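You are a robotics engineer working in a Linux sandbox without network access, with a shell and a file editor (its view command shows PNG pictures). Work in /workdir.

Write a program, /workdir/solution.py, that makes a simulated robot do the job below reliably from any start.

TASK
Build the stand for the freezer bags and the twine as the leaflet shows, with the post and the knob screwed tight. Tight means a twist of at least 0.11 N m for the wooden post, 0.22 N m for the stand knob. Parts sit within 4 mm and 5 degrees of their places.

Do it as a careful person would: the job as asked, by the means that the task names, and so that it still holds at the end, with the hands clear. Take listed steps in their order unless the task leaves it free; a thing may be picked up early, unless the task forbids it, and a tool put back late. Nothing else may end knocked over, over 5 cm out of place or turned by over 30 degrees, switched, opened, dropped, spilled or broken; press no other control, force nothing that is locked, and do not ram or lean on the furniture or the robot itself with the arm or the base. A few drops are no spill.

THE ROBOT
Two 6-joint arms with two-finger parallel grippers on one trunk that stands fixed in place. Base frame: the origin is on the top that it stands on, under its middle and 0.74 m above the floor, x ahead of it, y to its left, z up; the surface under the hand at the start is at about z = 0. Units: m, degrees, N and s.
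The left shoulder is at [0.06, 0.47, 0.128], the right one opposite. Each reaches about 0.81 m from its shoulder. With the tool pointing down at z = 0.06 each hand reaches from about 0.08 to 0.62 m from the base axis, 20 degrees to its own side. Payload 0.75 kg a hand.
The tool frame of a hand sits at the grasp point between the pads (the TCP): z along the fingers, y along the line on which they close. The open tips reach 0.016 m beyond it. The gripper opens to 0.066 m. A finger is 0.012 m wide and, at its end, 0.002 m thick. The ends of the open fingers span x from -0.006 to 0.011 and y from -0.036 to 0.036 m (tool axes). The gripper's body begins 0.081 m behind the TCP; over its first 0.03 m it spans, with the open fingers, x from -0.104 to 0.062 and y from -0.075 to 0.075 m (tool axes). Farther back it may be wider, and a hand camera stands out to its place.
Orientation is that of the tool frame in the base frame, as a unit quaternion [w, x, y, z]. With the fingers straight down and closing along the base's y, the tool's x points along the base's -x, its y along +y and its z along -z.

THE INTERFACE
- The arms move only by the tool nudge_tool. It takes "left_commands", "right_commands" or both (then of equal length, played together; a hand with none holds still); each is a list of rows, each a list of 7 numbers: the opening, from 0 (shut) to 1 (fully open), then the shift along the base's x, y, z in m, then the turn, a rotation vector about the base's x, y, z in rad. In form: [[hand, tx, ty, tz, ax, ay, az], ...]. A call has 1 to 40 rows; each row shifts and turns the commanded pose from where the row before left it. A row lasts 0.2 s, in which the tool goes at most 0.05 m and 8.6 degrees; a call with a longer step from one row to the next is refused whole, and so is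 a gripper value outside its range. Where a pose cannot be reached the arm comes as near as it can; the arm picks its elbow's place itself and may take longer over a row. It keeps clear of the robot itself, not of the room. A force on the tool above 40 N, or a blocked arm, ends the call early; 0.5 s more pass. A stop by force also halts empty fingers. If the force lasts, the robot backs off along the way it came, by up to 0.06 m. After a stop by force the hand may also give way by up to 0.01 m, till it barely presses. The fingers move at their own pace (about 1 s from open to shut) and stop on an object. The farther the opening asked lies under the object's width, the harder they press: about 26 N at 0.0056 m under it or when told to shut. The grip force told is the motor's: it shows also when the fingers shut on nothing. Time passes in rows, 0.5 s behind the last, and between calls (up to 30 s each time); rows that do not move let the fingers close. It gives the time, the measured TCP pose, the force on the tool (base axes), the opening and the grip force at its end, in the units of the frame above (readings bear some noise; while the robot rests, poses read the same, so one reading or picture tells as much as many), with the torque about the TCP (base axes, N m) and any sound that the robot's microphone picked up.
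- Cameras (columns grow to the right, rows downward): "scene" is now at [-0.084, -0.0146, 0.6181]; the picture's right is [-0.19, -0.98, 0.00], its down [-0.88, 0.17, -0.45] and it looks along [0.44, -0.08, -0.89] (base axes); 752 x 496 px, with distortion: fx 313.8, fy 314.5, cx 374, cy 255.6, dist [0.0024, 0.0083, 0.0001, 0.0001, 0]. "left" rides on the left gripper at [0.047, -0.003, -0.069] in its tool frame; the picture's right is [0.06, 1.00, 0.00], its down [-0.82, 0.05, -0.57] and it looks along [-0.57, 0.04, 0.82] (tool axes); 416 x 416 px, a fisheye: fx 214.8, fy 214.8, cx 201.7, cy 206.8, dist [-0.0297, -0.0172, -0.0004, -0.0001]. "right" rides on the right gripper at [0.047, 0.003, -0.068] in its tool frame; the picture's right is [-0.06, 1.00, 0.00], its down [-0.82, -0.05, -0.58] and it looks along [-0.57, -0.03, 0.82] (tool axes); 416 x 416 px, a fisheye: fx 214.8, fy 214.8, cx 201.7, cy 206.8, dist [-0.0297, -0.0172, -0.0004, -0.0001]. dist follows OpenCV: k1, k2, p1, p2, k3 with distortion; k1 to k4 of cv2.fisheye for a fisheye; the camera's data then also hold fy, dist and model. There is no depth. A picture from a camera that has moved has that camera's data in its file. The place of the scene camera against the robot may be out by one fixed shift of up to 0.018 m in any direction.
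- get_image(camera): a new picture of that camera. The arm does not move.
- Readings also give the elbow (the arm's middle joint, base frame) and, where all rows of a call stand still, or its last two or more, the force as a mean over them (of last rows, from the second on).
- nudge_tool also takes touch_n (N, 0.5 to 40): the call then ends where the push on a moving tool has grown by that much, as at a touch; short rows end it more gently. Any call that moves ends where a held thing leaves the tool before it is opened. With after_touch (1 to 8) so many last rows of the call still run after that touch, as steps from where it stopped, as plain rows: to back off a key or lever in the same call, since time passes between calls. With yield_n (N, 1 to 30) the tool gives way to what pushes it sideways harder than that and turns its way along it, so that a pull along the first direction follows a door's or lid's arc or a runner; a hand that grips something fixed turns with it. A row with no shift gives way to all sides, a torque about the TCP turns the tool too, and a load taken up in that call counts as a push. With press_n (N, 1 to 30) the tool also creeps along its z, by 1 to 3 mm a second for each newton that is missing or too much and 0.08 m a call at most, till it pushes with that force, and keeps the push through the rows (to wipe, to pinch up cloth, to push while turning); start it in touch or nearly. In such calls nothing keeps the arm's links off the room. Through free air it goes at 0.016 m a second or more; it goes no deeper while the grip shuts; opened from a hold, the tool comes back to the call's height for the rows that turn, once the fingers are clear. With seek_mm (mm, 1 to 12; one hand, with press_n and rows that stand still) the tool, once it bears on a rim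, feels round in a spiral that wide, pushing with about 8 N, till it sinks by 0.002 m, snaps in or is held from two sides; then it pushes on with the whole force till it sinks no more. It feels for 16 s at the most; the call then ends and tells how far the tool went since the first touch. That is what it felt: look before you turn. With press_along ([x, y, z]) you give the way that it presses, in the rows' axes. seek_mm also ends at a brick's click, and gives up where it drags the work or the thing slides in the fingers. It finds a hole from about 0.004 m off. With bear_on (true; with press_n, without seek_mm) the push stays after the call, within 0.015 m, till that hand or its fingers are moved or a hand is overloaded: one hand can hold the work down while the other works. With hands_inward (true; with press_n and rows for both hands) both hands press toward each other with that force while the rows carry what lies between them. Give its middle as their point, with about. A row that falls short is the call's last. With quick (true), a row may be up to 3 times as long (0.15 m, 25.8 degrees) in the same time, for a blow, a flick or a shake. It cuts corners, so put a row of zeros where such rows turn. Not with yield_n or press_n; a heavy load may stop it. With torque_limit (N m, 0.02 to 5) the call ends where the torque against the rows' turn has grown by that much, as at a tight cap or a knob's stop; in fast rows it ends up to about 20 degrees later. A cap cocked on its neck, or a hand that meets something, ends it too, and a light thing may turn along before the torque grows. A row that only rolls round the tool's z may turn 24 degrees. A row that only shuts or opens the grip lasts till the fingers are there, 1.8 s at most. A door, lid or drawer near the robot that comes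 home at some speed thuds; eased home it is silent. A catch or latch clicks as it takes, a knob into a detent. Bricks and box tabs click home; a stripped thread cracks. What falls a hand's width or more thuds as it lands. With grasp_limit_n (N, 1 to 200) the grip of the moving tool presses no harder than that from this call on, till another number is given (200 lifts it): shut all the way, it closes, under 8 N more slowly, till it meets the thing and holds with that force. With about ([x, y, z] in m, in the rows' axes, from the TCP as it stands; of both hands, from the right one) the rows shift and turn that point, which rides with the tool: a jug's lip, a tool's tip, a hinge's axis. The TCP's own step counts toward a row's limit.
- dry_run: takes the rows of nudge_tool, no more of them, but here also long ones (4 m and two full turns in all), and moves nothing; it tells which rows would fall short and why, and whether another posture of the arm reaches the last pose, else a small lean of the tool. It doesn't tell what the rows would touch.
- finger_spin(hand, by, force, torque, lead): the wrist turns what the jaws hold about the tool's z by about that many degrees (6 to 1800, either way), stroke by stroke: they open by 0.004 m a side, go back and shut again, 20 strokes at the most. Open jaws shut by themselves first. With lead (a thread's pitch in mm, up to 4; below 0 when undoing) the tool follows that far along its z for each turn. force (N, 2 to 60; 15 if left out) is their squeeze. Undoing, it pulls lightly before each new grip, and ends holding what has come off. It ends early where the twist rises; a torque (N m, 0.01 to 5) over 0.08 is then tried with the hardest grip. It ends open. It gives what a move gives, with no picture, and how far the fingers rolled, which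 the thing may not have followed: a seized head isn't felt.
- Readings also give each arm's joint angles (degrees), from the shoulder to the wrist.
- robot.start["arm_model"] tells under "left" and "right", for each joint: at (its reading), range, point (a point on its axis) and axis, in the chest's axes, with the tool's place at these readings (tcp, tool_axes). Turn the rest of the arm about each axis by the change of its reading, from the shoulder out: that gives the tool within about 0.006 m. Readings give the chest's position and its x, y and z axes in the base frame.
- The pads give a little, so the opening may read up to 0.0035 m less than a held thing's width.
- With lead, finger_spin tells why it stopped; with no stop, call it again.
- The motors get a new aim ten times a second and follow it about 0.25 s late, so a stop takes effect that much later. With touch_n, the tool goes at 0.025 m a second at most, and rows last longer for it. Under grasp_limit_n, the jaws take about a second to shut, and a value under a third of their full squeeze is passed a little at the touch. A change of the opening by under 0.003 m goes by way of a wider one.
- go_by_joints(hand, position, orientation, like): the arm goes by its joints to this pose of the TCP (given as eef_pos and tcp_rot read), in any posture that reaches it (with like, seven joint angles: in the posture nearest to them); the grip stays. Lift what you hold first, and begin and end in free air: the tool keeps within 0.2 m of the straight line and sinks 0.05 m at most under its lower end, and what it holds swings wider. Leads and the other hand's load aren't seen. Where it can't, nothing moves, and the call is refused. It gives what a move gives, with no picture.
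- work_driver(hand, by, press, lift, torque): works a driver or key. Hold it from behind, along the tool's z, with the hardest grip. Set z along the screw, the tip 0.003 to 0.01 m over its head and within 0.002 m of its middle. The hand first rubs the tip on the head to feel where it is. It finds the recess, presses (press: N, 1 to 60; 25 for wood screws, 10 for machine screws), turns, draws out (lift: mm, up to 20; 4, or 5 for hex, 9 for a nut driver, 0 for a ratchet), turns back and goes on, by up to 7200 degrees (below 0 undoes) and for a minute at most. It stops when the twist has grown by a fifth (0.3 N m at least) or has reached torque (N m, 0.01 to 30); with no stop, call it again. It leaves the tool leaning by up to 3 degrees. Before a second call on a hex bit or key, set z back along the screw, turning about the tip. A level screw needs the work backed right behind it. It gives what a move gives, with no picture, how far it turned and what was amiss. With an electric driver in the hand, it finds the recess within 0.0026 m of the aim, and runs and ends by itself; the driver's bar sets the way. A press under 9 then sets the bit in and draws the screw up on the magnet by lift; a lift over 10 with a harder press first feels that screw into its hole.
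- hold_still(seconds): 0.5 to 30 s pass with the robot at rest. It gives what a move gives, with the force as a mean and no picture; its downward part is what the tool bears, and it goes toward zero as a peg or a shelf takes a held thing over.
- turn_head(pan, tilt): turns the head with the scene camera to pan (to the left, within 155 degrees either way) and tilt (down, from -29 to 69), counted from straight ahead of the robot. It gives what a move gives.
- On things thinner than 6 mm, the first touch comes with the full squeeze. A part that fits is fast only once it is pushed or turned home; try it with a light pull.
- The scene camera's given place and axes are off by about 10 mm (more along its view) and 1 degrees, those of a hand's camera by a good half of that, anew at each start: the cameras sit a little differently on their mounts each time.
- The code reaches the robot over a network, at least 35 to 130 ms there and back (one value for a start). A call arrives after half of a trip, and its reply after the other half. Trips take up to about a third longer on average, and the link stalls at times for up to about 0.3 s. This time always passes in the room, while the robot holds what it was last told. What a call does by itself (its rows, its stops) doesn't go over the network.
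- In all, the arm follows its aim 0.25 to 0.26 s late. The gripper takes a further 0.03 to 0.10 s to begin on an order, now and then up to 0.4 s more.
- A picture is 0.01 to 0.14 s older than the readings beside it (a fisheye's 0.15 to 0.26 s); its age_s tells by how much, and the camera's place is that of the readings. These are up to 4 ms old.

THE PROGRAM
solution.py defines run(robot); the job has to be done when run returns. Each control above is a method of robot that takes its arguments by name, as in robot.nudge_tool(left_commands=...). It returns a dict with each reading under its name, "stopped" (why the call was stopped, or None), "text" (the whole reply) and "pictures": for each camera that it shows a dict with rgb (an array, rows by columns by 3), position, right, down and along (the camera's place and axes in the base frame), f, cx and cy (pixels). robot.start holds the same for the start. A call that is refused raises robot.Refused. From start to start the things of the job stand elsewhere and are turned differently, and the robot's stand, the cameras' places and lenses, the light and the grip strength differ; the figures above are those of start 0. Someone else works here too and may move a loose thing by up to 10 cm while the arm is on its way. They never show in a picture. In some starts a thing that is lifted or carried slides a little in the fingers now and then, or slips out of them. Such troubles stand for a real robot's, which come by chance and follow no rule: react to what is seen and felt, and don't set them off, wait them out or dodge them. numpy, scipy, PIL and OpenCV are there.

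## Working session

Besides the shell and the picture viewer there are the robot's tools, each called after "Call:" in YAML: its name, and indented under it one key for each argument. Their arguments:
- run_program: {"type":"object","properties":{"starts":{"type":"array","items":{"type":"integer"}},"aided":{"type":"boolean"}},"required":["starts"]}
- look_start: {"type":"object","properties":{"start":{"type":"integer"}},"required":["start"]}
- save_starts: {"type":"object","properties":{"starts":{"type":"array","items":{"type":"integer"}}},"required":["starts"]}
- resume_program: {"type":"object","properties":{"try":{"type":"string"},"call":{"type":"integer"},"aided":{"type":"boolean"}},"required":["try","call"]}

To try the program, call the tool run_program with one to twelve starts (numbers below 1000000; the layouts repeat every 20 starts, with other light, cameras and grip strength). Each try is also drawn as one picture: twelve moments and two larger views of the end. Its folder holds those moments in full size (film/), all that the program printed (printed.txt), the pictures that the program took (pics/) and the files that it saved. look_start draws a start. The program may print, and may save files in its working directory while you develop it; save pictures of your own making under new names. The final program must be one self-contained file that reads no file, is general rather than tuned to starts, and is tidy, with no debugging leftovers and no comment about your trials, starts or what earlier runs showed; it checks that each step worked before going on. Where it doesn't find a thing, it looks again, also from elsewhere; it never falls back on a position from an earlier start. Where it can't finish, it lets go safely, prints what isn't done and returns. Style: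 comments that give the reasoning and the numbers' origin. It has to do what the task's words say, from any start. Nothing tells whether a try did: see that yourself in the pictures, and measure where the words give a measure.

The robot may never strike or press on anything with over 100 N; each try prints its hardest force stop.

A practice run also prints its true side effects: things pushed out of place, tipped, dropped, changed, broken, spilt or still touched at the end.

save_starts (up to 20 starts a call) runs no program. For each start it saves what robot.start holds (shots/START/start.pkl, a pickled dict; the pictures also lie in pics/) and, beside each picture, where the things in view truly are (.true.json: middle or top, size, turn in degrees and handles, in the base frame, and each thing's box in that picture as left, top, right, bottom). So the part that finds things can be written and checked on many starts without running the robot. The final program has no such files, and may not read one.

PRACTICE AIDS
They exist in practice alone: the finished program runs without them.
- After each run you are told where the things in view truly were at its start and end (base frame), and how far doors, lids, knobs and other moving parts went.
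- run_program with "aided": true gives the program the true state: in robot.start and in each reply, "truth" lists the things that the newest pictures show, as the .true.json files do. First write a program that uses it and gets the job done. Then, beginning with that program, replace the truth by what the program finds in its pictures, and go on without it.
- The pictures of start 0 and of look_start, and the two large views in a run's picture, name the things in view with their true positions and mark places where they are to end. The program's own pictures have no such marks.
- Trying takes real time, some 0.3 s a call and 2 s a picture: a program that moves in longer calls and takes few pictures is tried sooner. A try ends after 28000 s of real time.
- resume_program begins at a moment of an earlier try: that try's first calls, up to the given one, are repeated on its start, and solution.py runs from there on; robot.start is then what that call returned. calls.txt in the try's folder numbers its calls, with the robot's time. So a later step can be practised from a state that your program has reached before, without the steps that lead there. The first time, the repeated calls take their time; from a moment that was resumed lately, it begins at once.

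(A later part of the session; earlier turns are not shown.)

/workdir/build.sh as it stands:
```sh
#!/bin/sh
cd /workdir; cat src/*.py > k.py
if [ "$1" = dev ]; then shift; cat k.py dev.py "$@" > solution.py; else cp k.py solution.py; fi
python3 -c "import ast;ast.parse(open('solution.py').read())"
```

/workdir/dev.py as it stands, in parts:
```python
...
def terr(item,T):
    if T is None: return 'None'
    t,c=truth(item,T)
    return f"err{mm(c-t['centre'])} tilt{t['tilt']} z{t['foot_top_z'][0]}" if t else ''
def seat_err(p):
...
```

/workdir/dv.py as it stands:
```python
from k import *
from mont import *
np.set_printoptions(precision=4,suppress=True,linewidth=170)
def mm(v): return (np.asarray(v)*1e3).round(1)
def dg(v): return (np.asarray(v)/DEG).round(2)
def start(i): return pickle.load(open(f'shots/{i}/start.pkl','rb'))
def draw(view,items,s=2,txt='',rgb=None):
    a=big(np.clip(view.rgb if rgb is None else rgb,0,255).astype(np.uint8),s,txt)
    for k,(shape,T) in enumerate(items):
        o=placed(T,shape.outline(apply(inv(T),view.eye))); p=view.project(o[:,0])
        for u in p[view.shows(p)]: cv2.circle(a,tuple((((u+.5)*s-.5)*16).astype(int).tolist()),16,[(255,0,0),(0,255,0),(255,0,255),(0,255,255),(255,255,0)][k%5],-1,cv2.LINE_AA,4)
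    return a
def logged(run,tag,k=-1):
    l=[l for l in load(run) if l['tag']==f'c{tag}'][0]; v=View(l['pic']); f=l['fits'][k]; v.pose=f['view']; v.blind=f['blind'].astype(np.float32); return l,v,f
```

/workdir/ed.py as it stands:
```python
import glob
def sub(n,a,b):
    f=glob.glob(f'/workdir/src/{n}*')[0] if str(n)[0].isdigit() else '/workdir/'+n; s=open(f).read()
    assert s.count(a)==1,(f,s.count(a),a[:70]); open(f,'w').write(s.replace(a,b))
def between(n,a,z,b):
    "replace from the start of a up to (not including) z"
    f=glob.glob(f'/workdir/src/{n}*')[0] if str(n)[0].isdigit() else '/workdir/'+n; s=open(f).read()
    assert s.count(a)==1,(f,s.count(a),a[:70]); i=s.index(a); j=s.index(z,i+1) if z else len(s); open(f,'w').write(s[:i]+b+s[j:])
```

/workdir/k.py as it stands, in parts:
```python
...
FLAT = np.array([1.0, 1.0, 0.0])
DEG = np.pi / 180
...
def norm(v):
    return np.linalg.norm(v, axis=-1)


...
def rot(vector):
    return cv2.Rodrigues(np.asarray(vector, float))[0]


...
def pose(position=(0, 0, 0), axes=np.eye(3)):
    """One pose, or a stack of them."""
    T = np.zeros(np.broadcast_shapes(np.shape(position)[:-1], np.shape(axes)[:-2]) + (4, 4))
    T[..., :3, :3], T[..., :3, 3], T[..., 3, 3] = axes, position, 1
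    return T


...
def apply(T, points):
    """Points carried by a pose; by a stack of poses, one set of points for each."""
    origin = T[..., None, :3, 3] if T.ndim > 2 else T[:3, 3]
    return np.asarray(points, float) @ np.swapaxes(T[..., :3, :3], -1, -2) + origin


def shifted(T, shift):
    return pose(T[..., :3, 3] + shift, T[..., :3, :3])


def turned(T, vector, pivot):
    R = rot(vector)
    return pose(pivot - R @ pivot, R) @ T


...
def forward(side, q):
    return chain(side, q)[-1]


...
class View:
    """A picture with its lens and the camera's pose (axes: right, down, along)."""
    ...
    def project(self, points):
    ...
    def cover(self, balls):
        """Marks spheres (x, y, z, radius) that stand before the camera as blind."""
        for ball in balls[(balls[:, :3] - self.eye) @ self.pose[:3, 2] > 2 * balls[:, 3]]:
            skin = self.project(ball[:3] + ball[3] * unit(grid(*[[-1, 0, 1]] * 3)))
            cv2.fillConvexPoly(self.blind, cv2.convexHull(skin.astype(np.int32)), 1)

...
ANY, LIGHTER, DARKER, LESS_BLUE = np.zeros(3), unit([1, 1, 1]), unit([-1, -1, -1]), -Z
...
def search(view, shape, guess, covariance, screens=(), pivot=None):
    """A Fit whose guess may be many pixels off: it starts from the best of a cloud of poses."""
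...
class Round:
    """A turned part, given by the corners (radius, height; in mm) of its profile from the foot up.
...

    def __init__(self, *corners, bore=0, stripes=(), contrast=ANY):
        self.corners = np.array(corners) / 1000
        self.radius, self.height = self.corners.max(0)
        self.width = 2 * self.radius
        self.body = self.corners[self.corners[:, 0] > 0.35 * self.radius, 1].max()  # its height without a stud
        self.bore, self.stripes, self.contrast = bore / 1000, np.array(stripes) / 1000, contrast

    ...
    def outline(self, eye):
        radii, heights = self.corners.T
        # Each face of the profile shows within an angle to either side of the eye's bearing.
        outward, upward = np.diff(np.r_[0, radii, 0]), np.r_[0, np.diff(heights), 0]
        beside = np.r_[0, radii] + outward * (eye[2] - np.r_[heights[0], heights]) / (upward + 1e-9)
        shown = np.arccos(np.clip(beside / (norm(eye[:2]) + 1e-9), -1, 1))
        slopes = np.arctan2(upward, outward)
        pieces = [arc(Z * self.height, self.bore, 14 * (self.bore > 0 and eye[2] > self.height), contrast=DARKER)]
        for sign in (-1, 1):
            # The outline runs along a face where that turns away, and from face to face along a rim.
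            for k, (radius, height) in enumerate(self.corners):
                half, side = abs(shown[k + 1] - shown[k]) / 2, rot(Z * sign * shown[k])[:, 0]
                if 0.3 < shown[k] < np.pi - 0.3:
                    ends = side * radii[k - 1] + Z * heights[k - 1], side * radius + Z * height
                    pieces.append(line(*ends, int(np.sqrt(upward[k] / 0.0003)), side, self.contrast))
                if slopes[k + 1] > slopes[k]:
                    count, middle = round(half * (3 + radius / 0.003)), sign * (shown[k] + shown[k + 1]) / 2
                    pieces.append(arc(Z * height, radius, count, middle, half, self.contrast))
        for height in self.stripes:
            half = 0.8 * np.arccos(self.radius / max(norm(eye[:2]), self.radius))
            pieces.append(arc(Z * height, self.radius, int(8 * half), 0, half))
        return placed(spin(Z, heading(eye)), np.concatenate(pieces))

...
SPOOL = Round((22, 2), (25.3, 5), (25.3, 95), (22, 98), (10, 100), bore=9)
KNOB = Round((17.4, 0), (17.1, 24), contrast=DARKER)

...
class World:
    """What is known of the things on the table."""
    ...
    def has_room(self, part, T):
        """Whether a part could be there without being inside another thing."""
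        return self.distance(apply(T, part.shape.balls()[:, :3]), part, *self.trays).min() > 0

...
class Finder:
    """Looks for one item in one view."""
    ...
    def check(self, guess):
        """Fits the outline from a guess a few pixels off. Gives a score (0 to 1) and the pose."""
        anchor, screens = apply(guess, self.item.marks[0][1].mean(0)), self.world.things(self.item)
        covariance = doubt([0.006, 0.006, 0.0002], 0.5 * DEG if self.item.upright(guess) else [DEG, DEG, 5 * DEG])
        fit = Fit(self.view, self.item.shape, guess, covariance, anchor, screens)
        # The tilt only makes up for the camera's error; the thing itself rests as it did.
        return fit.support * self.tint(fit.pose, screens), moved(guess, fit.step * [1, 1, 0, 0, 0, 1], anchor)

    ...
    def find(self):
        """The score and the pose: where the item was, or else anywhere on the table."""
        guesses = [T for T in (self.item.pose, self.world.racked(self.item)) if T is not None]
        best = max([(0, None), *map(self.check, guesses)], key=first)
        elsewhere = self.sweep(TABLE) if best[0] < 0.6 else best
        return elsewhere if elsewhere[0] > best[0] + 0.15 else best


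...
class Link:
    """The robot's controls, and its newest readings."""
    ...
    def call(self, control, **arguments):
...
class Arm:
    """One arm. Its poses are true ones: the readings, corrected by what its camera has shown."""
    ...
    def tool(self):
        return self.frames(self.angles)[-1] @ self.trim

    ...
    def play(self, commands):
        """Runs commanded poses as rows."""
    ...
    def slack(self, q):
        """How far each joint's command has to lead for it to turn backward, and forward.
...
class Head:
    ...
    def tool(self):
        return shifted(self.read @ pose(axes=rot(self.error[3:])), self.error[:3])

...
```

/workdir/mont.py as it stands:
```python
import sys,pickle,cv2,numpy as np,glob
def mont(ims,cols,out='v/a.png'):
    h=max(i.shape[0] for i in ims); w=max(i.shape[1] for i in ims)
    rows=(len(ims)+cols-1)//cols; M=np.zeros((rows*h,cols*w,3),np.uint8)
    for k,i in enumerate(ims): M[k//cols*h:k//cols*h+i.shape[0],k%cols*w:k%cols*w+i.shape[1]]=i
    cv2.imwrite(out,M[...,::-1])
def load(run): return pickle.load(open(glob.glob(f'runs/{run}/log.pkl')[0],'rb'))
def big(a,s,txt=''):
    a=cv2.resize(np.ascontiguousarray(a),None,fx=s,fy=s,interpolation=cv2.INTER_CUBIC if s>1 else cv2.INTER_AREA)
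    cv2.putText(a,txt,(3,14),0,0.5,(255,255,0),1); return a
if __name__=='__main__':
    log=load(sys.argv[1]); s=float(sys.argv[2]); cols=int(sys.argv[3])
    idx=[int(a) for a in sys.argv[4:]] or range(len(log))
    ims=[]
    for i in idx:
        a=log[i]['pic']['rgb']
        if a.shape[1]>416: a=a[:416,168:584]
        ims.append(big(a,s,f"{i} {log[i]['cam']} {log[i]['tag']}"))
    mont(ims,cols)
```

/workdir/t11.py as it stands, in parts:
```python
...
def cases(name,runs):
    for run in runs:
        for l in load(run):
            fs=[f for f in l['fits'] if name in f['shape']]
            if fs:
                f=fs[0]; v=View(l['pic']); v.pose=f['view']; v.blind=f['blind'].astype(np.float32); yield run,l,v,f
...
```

View /workdir/v/a.png

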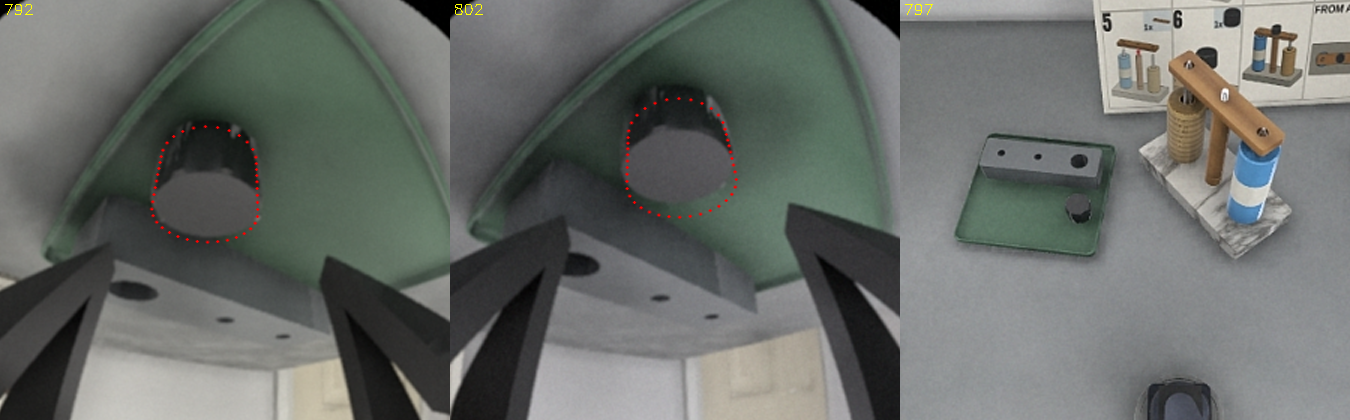

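```bash
cd /workdir && cat t8.py && cat > t20.py <<'EOF'
from t11 import *
import glob
runs=[r[5:] for r in sorted(glob.glob('runs/0*_*')) if int(r[5:8])>=28]
M={'dark':KNOB,'any':Round((17.4,0),(17.1,24)),'anyS':Round((17.4,0),(17.1,24),stripes=(24,)),'any2':Round((17.6,0),(17.3,24)),'any2S':Round((17.6,0),(17.3,24),stripes=(24,))}
R={k:[] for k in M}; kind=[]
for run,l,v,f in cases('KNOB',runs):
    t=[t for t in l['truth'] if t['name']=='stand knob']
    if not t: continue
    t=t[0]; held=l['r'][l['cam']+'_grip_width']<.04
    kind.append(1 if held else 0 if t['centre'][2]<.1 else 2)
    for k,s in M.items():
        fit=search(v,s,f['guess'],f['cov'],(),f['pivot']); R[k].append([fit.support,(apply(fit.pose,Z*.012)[2]-t['centre'][2])*1e3])
kind=np.array(kind)
for k in M:
    o=np.array(R[k]); print(k,*[f"| n{(kind==j).sum()} sup {o[kind==j,0].mean():.2f} low {np.sort(o[kind==j,0])[:3].round(2)} z {o[kind==j,1].mean():.1f}+-{o[kind==j,1].std():.1f}" for j in range(3)])
EOF
python3 t20.py
```

```text
# offline: survey + plan feasibility on the 20 logged surveys
from dv import *
import time
N={'marble base':'marble base','post':'wooden post','bag roll':'freezer bag roll','twine spool':'twine spool','yoke':'wooden yoke','knob':'stand knob','post tray':'post tray','refill tray':'refill tray','leaflet':'bag stand leaflet','rod':'pointed rod'}
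class Fake:
    Refused=ZeroDivisionError
    def __init__(s,l): s.l=l; s.start=l['r']
    def hold_still(s,**k): return s.l['r']
    def turn_head(s,**k): raise Trouble('turn')
    def get_image(s,camera): return {'pictures':{camera:s.l['pic']}}
def surveyed(f):
    l=load(f[5:])[0]; J=Job(Fake(l)); Worker.withdraw=lambda s:None
    t=[t for t in l['truth'] if 'marble' in t['name']][0]; J.world.stand.pose=pose(np.array(t['centre'])*FLAT,rot(Z*(t['yaw']%180)*DEG))
    try: J.survey(J.world.stand)
    except Trouble as t: print(t)
    return l,J
fs=sorted(glob.glob('runs/019_*')+glob.glob('runs/020_*'))
if len(sys.argv)>1: fs=[f for f in fs if f[-2:] in sys.argv[1:]]
if __name__=='__main__':
  ims=[]; keep={}
  for f in fs:
    t0=time.time(); l,J=surveyed(f); W=J.world; out=[]; v=J.head.look(0,J.arms); t0=time.time()-t0
    for it in W.items:
        T=it.pose
        if T is None: out.append(it.name+' NONE'); continue
        ts=[t for t in l['truth'] if t['name']==N[it.name]]; s=Finder(v,it,W).check(T)[0]
        e=min([norm((apply(T,Y*.0965) if it.name=='leaflet' else T[:3,3])[:2]-t['centre'][:2]) for t in ts]+[.999])
        y=(heading(T[:3,0])/DEG-ts[0]['yaw']+180)%360-180 if ts and it in W.trays else 0
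        out.append(f"{it.name.split()[-1][:2]} {s*100:.0f} {e*1e3:.0f}".replace('999','-')+(f' Y{y:.0f}' if abs(y)>4 else ''))
    keep[f[-2:]]=[i.pose for i in W.items]
    print(f[-2:],'|'.join(out),f'{t0:.0f}s'); ims.append(draw(v,[(i.shape,i.pose) for i in W.things()],1,f[-2:],v.rgb+v.blind[...,None]*[50,0,0]))
  mont(ims[:2],2)
  if len(keep)==20: pickle.dump(keep,open('v/worlds.pkl','wb'))
dark | n26 sup 0.68 low [0.24 0.29 0.29] z -0.8+-0.8 | n44 sup 0.85 low [0.56 0.64 0.65] z -1.3+-0.9 | n113 sup 0.72 low [0.5  0.55 0.56] z -0.8+-0.4
any | n26 sup 0.81 low [0.63 0.7  0.71] z -0.9+-0.8 | n44 sup 0.92 low [0.71 0.73 0.77] z -1.3+-0.9 | n113 sup 0.84 low [0.69 0.74 0.75] z -0.8+-0.4
anyS | n26 sup 0.78 low [0.63 0.67 0.68] z -0.9+-0.9 | n44 sup 0.86 low [0.65 0.7  0.74] z -1.1+-0.9 | n113 sup 0.76 low [0.65 0.67 0.67] z -0.8+-0.4
any2 | n26 sup 0.81 low [0.66 0.67 0.68] z -1.2+-0.8 | n44 sup 0.93 low [0.69 0.77 0.79] z -1.4+-0.9 | n113 sup 0.84 low [0.69 0.7  0.74] z -1.1+-0.4
any2S | n26 sup 0.78 low [0.65 0.69 0.7 ] z -1.1+-0.9 | n44 sup 0.86 low [0.66 0.72 0.74] z -1.3+-0.9 | n113 sup 0.76 low [0.6  0.64 0.65] z -1.1+-0.4
```

```bash
cd /workdir && cat > t21.py <<'EOF'
# knob sweep in the scene views logged just before the knob is fetched
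from dv import *
import glob,k,time
NM={'marble base':'marble base','post tray':'post tray','refill tray':'refill tray','leaflet':'bag stand leaflet','knob':'stand knob'}
def scene_cases(runs):
    for run in runs:
        L=[l for l in load(run) if l['cam']=='scene' and l['fits']]
        for l in (L[1],L[-1]) if len(L)>2 else []:
            f=l['fits'][0]; v=View(l['pic']); v.pose=f['view']; v.blind=f['blind'].astype(np.float32)
            tr={t['name']:t for t in l['truth']}
            if 'stand knob' not in tr or tr['stand knob']['centre'][2]>.05: continue
            W=World(); off=(f['pose'][:3,3]-tr['marble base']['centre'])*FLAT
            for it in W.items:
                n={'post':'wooden post','bag roll':'freezer bag roll','yoke':'wooden yoke',**NM}.get(it.name,it.name)
                if n in tr and it is not W.knob:
                    t=tr[n]; it.pose=pose(np.r_[t['centre'][:2],t['foot_top_z'][0]]+off,rot(Z*t['yaw']*DEG))
                    if it.name=='leaflet': it.pose=it.pose@pose(-Y*.0965)
            yield run,l,v,W,np.array(tr['stand knob']['centre'])+off
if __name__=='__main__':
  runs=[r[5:] for r in sorted(glob.glob('runs/0*_*')) if int(r[5:8])>=28]
  for run,l,v,W,c in scene_cases(runs):
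    out=[]
    for s in (Round((17.2,0),(17,24),contrast=DARKER),Round((17.2,0),(17,24))):
        W.knob.shape=s; F=Finder(v,W.knob,W); sc,T=F.find(); own=F.check(pose(c-Z*.012))[0]
        blind=v.blind.copy(); v.cover(np.array([[*c,.03]])); other=Finder(v,W.knob,W).find()[0]; v.blind=blind
        out.append(f"{sc:.2f} {norm((T[:3,3]-c)[:2])*1e3 if T is not None else -1:3.0f} own {own:.2f} other {other:.2f}")
    print(run[9:],l['tag'],*out,sep=' | ')
EOF
cat > p.py <<'EOF'
from ed import *
sub(40,"part, *self.trays).min() > 0","part).min() > 0")
EOF
python3 p.py; ./build.sh dev; python3 t21.py
```

```text
10 | c50 | 1.00   3 own 1.00 other 0.87 | 1.00   3 own 1.00 other 0.84
10 | c689 | 1.00   2 own 1.00 other 0.79 | 1.00   2 own 1.00 other 0.78
2 | c50 | 1.00   3 own 1.00 other 0.31 | 1.00   3 own 1.00 other 0.32
2 | c707 | 1.00   4 own 1.00 other 0.32 | 1.00   4 own 1.00 other 0.34
4 | c57 | 1.00   2 own 1.00 other 0.69 | 1.00   2 own 1.00 other 0.72
4 | c370 | 1.02   2 own 0.74 other 0.69 | 1.02   3 own 0.74 other 0.67
5 | c51 | 0.70 339 own 0.55 other 0.70 | 0.78   1 own 0.79 other 0.78
5 | c636 | 0.71 339 own 0.50 other 0.71 | 0.82   3 own 0.82 other 0.78
6 | c50 | 0.82   6 own 0.82 other 0.68 | 0.80   6 own 0.80 other 0.77
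6 | c509 | 1.00   8 own 1.00 other 0.69 | 1.00   8 own 1.00 other 0.84
7 | c55 | 0.98   9 own 1.00 other 0.30 | 0.98   9 own 0.88 other 0.33
7 | c656 | 0.95   7 own 0.95 other 0.67 | 0.95   7 own 0.95 other 0.73
8 | c51 | 1.00   4 own 1.00 other 0.66 | 1.00   4 own 1.00 other 0.73
8 | c679 | 1.00   7 own 1.00 other 0.71 | 1.00   7 own 1.00 other 0.72
9 | c58 | 1.00   2 own 1.00 other 0.47 | 1.00   2 own 1.00 other 0.00
9 | c747 | 1.00   2 own 1.00 other 0.36 | 1.00   2 own 1.00 other 0.00
1 | c57 | 1.00   1 own 1.00 other 0.63 | 1.00   1 own 1.00 other 0.72
1 | c709 | 1.00   1 own 1.00 other 0.63 | 1.00   1 own 1.00 other 0.72
11 | c52 | 0.98   4 own 0.98 other 0.69 | 0.98   4 own 0.98 other 0.71
11 | c669 | 1.00   4 own 1.00 other 0.69 | 1.00   4 own 1.00 other 0.69
12 | c59 | 0.72 370 own 0.58 other 0.72 | 0.81 370 own 0.81 other 0.81
12 | c635 | 0.74 370 own 0.58 other 0.74 | 0.79 370 own 0.77 other 0.79
13 | c57 | 0.77   2 own 0.77 other 0.77 | 0.80 325 own 0.77 other 0.80
13 | c678 | 0.93   1 own 0.93 other 0.69 | 0.93   1 own 0.93 other 0.75
14 | c52 | 1.00   2 own 1.00 other 0.67 | 1.00   2 own 1.00 other 0.83
15 | c58 | 1.00   3 own 1.01 other 0.68 | 1.00   3 own 1.01 other 0.73
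15 | c738 | 0.95   1 own 0.95 other 0.71 | 0.95   1 own 0.95 other 0.75
16 | c47 | 0.89   4 own 0.89 other 0.39 | 0.89   4 own 0.89 other 0.41
16 | c608 | 0.88   5 own 0.88 other 0.42 | 0.88   5 own 0.88 other 0.43
18 | c58 | 1.00   6 own 1.00 other 0.18 | 1.00   6 own 1.00 other 0.16
18 | c897 | 1.00   5 own 1.00 other 0.19 | 1.00   5 own 1.00 other 0.00
4 | c57 | 1.00   4 own 1.00 other 0.74 | 1.00   4 own 1.00 other 0.78
4 | c346 | 1.00   4 own 1.00 other 0.69 | 1.00   4 own 1.00 other 0.75
5 | c51 | 0.68 346 own 0.55 other 0.68 | 0.85   1 own 0.84 other 0.82
5 | c816 | 1.00 341 own 0.62 other 1.00 | 1.00 341 own 0.86 other 1.00
```

```bash
cd /workdir && cat > t22.py <<'EOF'
from t21 import *
runs=[r[5:] for r in sorted(glob.glob('runs/0*_*')) if int(r[5:8])>=28]; ims=[]; S=[]
for run,l,v,W,c in scene_cases(runs):
    own=Finder(v,W.knob,W).check(pose(c-Z*.012))[0]
    v.cover(np.array([[*c,.03]])); sc,T=Finder(v,W.knob,W).find(); S.append((own,sc))
    if sc>.45:
        u=v.project(apply(T,Z*.012)).astype(int); a=np.pad(np.clip(v.rgb,0,255).astype(np.uint8),((40,40),(40,40),(0,0)))[u[1]+10:u[1]+70,u[0]+10:u[0]+70]
        ims.append(big(a,2.5,f'{sc:.2f} {T[0,3]:.2f} {T[1,3]:.2f}'))
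S=np.array(S); print(np.sort(S[:,0])[:8].round(2),np.sort(S[:,1])[-12:].round(2))
if ims: mont(ims[::-2][:16],8)
EOF
python3 - <<'EOF'
from ed import *
sub(30,"KNOB = Round((17.4, 0), (17.1, 24), contrast=DARKER)","KNOB = Round((17.2, 0), (17, 24))")
sub(30,"bore=0, stripes=(), contrast=ANY):","bore=0, stripes=()):")
sub(30,"self.bore, self.stripes, self.contrast = bore / 1000, np.array(stripes) / 1000, contrast","self.bore, self.stripes = bore / 1000, np.array(stripes) / 1000")
sub(30,"side, self.contrast))","side))")
sub(30,"half, self.contrast))","half))")
EOF
./build.sh dev; python3 t22.py
```

```text
[0.74 0.77 0.77 0.79 0.8  0.81 0.82 0.84] [0.78 0.78 0.78 0.78 0.79 0.8  0.81 0.82 0.83 0.84 0.84 1.  ]
```

View /workdir/v/a.png

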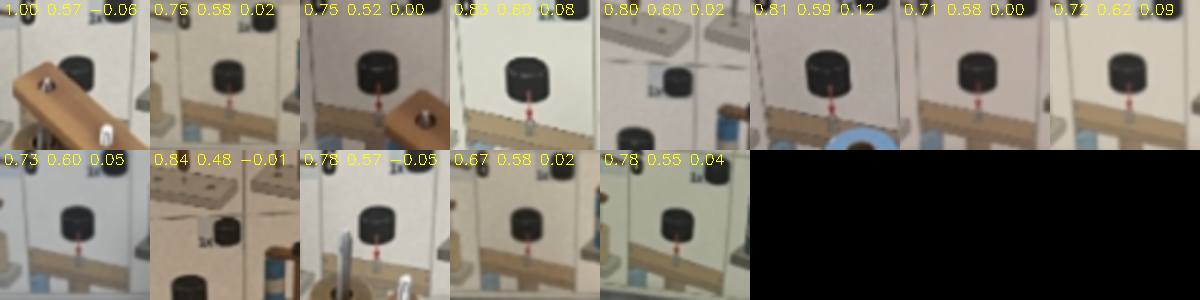

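```bash
cd /workdir && python3 - <<'EOF'
from ed import *
sub('t21.py',"            yield run,l,v,W,","            lf=[i for i in W.items if i.name=='leaflet'][0]; sc,lf.pose=Finder(v,lf,W).find(); print(round(sc,2),end=' ')\n            yield run,l,v,W,")
EOF
python3 t22.py
```

```text
0.82 0.81 0.82 0.85 0.94 0.94 0.9 0.98 0.94 0.76 0.87 0.84 0.95 0.97 0.86 0.85 0.82 0.91 0.97 0.97 0.89 0.88 0.58 0.85 0.93 0.98 0.49 0.83 0.83 0.62 0.59 0.85 0.82 0.92 0.94 [0.74 0.77 0.77 0.79 0.8  0.81 0.82 0.84] [0.33 0.34 0.34 0.36 0.38 0.4  0.41 0.42 0.43 0.43 0.46 0.53]
```

View /workdir/v/a.png

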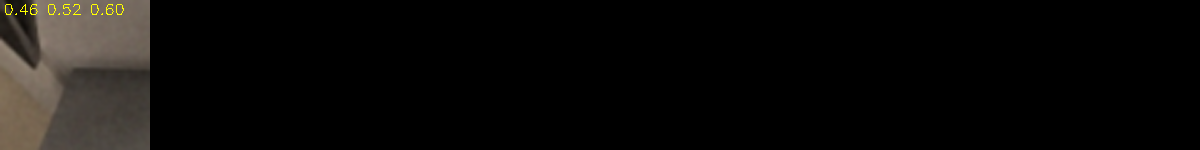

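```bash
cd /workdir && sed -n '466,473p' runs/029_start16/calls.txt | cut -c1-150; cat > exp.py <<'EOF'
def _run(robot):
    link=Link(robot); arm=Arm(link,'right'); arm.opening=0.0
    def st(tag):
        link.call('hold_still',seconds=.5); T={t['name']:t for t in TRUTH[0]}
        print(tag,*[f"{n[-4:]} {T[n]['centre']} t{T[n]['tilt']} y{T[n]['yaw']:.0f}" for n in('freezer bag roll','refill tray') if n in T],link.reading['right_force'],arm.width); return T
    link.call('get_image',camera='right'); T=st('s')
    arm.command=forward('right',arm.angles+np.mean(arm.slack(arm.angles),0))
    tray=rot(Z*T['refill tray']['yaw']*DEG); away=-tray[:,1]
    print('tool y',arm.tool[:3,1].round(2),'away',away.round(2))
    pivot=arm.command[:3,3]-Z*.1+away*.023; c0=arm.command.copy()
    arm.play([shifted(c0,-Z*d) for d in(.004,.008,.011)]); st('press')
    for a in (6,12,18,24):
        arm.play([shifted(turned(c0,np.cross(Z,away)*b*DEG,pivot),-Z*.011) for b in np.linspace(a-6,a,5)[1:]]); st(a)
    c=arm.command.copy()
    arm.play([shifted(c,Z*d) for d in np.linspace(0,.04,8)]); st('up')
EOF
./build.sh dev exp.py
```

```text
466 538.3 s hold_still
467 538.4 s get_image
468 539.3 s nudge_tool
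469 540.1 s nudge_tool
470 540.9 s nudge_tool
471 542.7 s nudge_tool
472 543.7 s nudge_tool
473 544.5 s nudge_tool
```

```bash
cd /workdir && wc -l src/* && cat build.sh && cat exp.py
```

```text
  133 src/10_geometry.py
  246 src/20_camera.py
  202 src/30_shapes.py
   66 src/35_hand.py
  220 src/40_find.py
  271 src/50_robot.py
  124 src/60_plan.py
  393 src/70_skills.py
  179 src/80_job.py
 1834 total
#!/bin/sh
cd /workdir; cat src/*.py > k.py
if [ "$1" = dev ]; then shift; cat k.py dev.py "$@" > solution.py; else cp k.py solution.py; fi
python3 -c "import ast;ast.parse(open('solution.py').read())"
def _run(robot):
    link=Link(robot); arm=Arm(link,'right'); arm.opening=0.0
    def st(tag):
        link.call('hold_still',seconds=.5); T={t['name']:t for t in TRUTH[0]}
        print(tag,*[f"{n[-4:]} {T[n]['centre']} t{T[n]['tilt']} y{T[n]['yaw']:.0f}" for n in('freezer bag roll','refill tray') if n in T],link.reading['right_force'],arm.width); return T
    link.call('get_image',camera='right'); T=st('s')
    arm.command=forward('right',arm.angles+np.mean(arm.slack(arm.angles),0))
    tray=rot(Z*T['refill tray']['yaw']*DEG); away=-tray[:,1]
    print('tool y',arm.tool[:3,1].round(2),'away',away.round(2))
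    pivot=arm.command[:3,3]-Z*.1+away*.023; c0=arm.command.copy()
    arm.play([shifted(c0,-Z*d) for d in(.004,.008,.011)]); st('press')
    for a in (6,12,18,24):
        arm.play([shifted(turned(c0,np.cross(Z,away)*b*DEG,pivot),-Z*.011) for b in np.linspace(a-6,a,5)[1:]]); st(a)
    c=arm.command.copy()
    arm.play([shifted(c,Z*d) for d in np.linspace(0,.04,8)]); st('up')
```

Call:
resume_program:
  try: "029_start16"
  call: 471
  aided: true

```text
start 16: the program ran to its end; ended at 559 s after 14 calls; force stops 0; side effects: bs bags is still touched; picture: runs/030_start16/film.png
truly, at the start (base frame, m): marble base middle [0.231, -0.021, 0.02], turned -144.0 degrees; pointed rod middle [0.323, 0.29, 0.093], turned -86.0 degrees; pointed rod middle [0.327, 0.237, 0.093], turned -86.0 degrees; freezer bag roll middle [0.281, -0.203, 0.07], turned -102.0 degrees; twine spool middle [0.373, -0.226, 0.05], turned -39.0 degrees; wooden yoke middle [0.206, -0.289, 0.021], turned -84.0 degrees; wooden post middle [0.332, 0.177, 0.085], turned 94.0 degrees; stand knob middle [0.326, 0.398, 0.012], turned -45.0 degrees; bag stand leaflet middle [0.532, -0.108, 0.133], turned -92.0 degrees; post tray middle [0.288, 0.23, 0.017], turned -86.0 degrees; refill tray middle [0.255, -0.284, 0.01], turned -84.0 degrees
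truly, at the end (base frame, m): marble base middle [0.232, -0.022, 0.02], turned -144.0 degrees; pointed rod middle [0.284, 0.016, 0.095], turned -126.0 degrees; pointed rod middle [0.18, -0.059, 0.095], turned -155.0 degrees; freezer bag roll middle [0.248, -0.211, 0.095], turned -103.0 degrees; twine spool middle [0.373, -0.226, 0.05], turned -39.0 degrees; wooden yoke middle [0.202, -0.289, 0.021], turned -86.0 degrees; wooden post middle [0.232, -0.022, 0.107], turned -69.0 degrees; stand knob middle [0.326, 0.398, 0.012], turned -45.0 degrees; refill tray middle [0.252, -0.285, 0.01], turned -86.0 degrees; bag stand leaflet middle [0.532, -0.108, 0.133], turned -92.0 degrees; post tray middle [0.288, 0.23, 0.017], turned -86.0 degrees
[2] s roll [0.28, -0.202, 0.07] t1 y-102 tray [0.255, -0.284, 0.01] t0 y-84 [-2.2, -0.9, 2.9] 0.0463
[2] tool y [-0.73  0.68 -0.01] away [-0.99 -0.1  -0.  ]
[4] press roll [0.282, -0.201, 0.07] t3 y-102 tray [0.256, -0.283, 0.01] t0 y-85 [-4.9, -5.7, 20.5] 0.0461
[6] 6 roll [0.278, -0.201, 0.07] t2 y-103 tray [0.255, -0.283, 0.01] t0 y-85 [3.1, -0.8, 11.6] 0.0463
[8] 12 roll [0.272, -0.205, 0.071] t5 y-104 tray [0.252, -0.285, 0.01] t0 y-86 [4.6, 1.1, 10.2] 0.0463
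[10] 18 roll [0.264, -0.205, 0.072] t11 y-104 tray [0.252, -0.285, 0.01] t0 y-86 [4.8, 1.4, 12.1] 0.0463
[12] 24 roll [0.255, -0.205, 0.073] t18 y-104 tray [0.252, -0.285, 0.01] t0 y-86 [2.9, 0.8, 14.8] 0.0461
[14] up roll [0.248, -0.211, 0.095] t22 y-103 tray [0.252, -0.285, 0.01] t0 y-86 [-0.2, 1.4, -4.1] 0.0459
```

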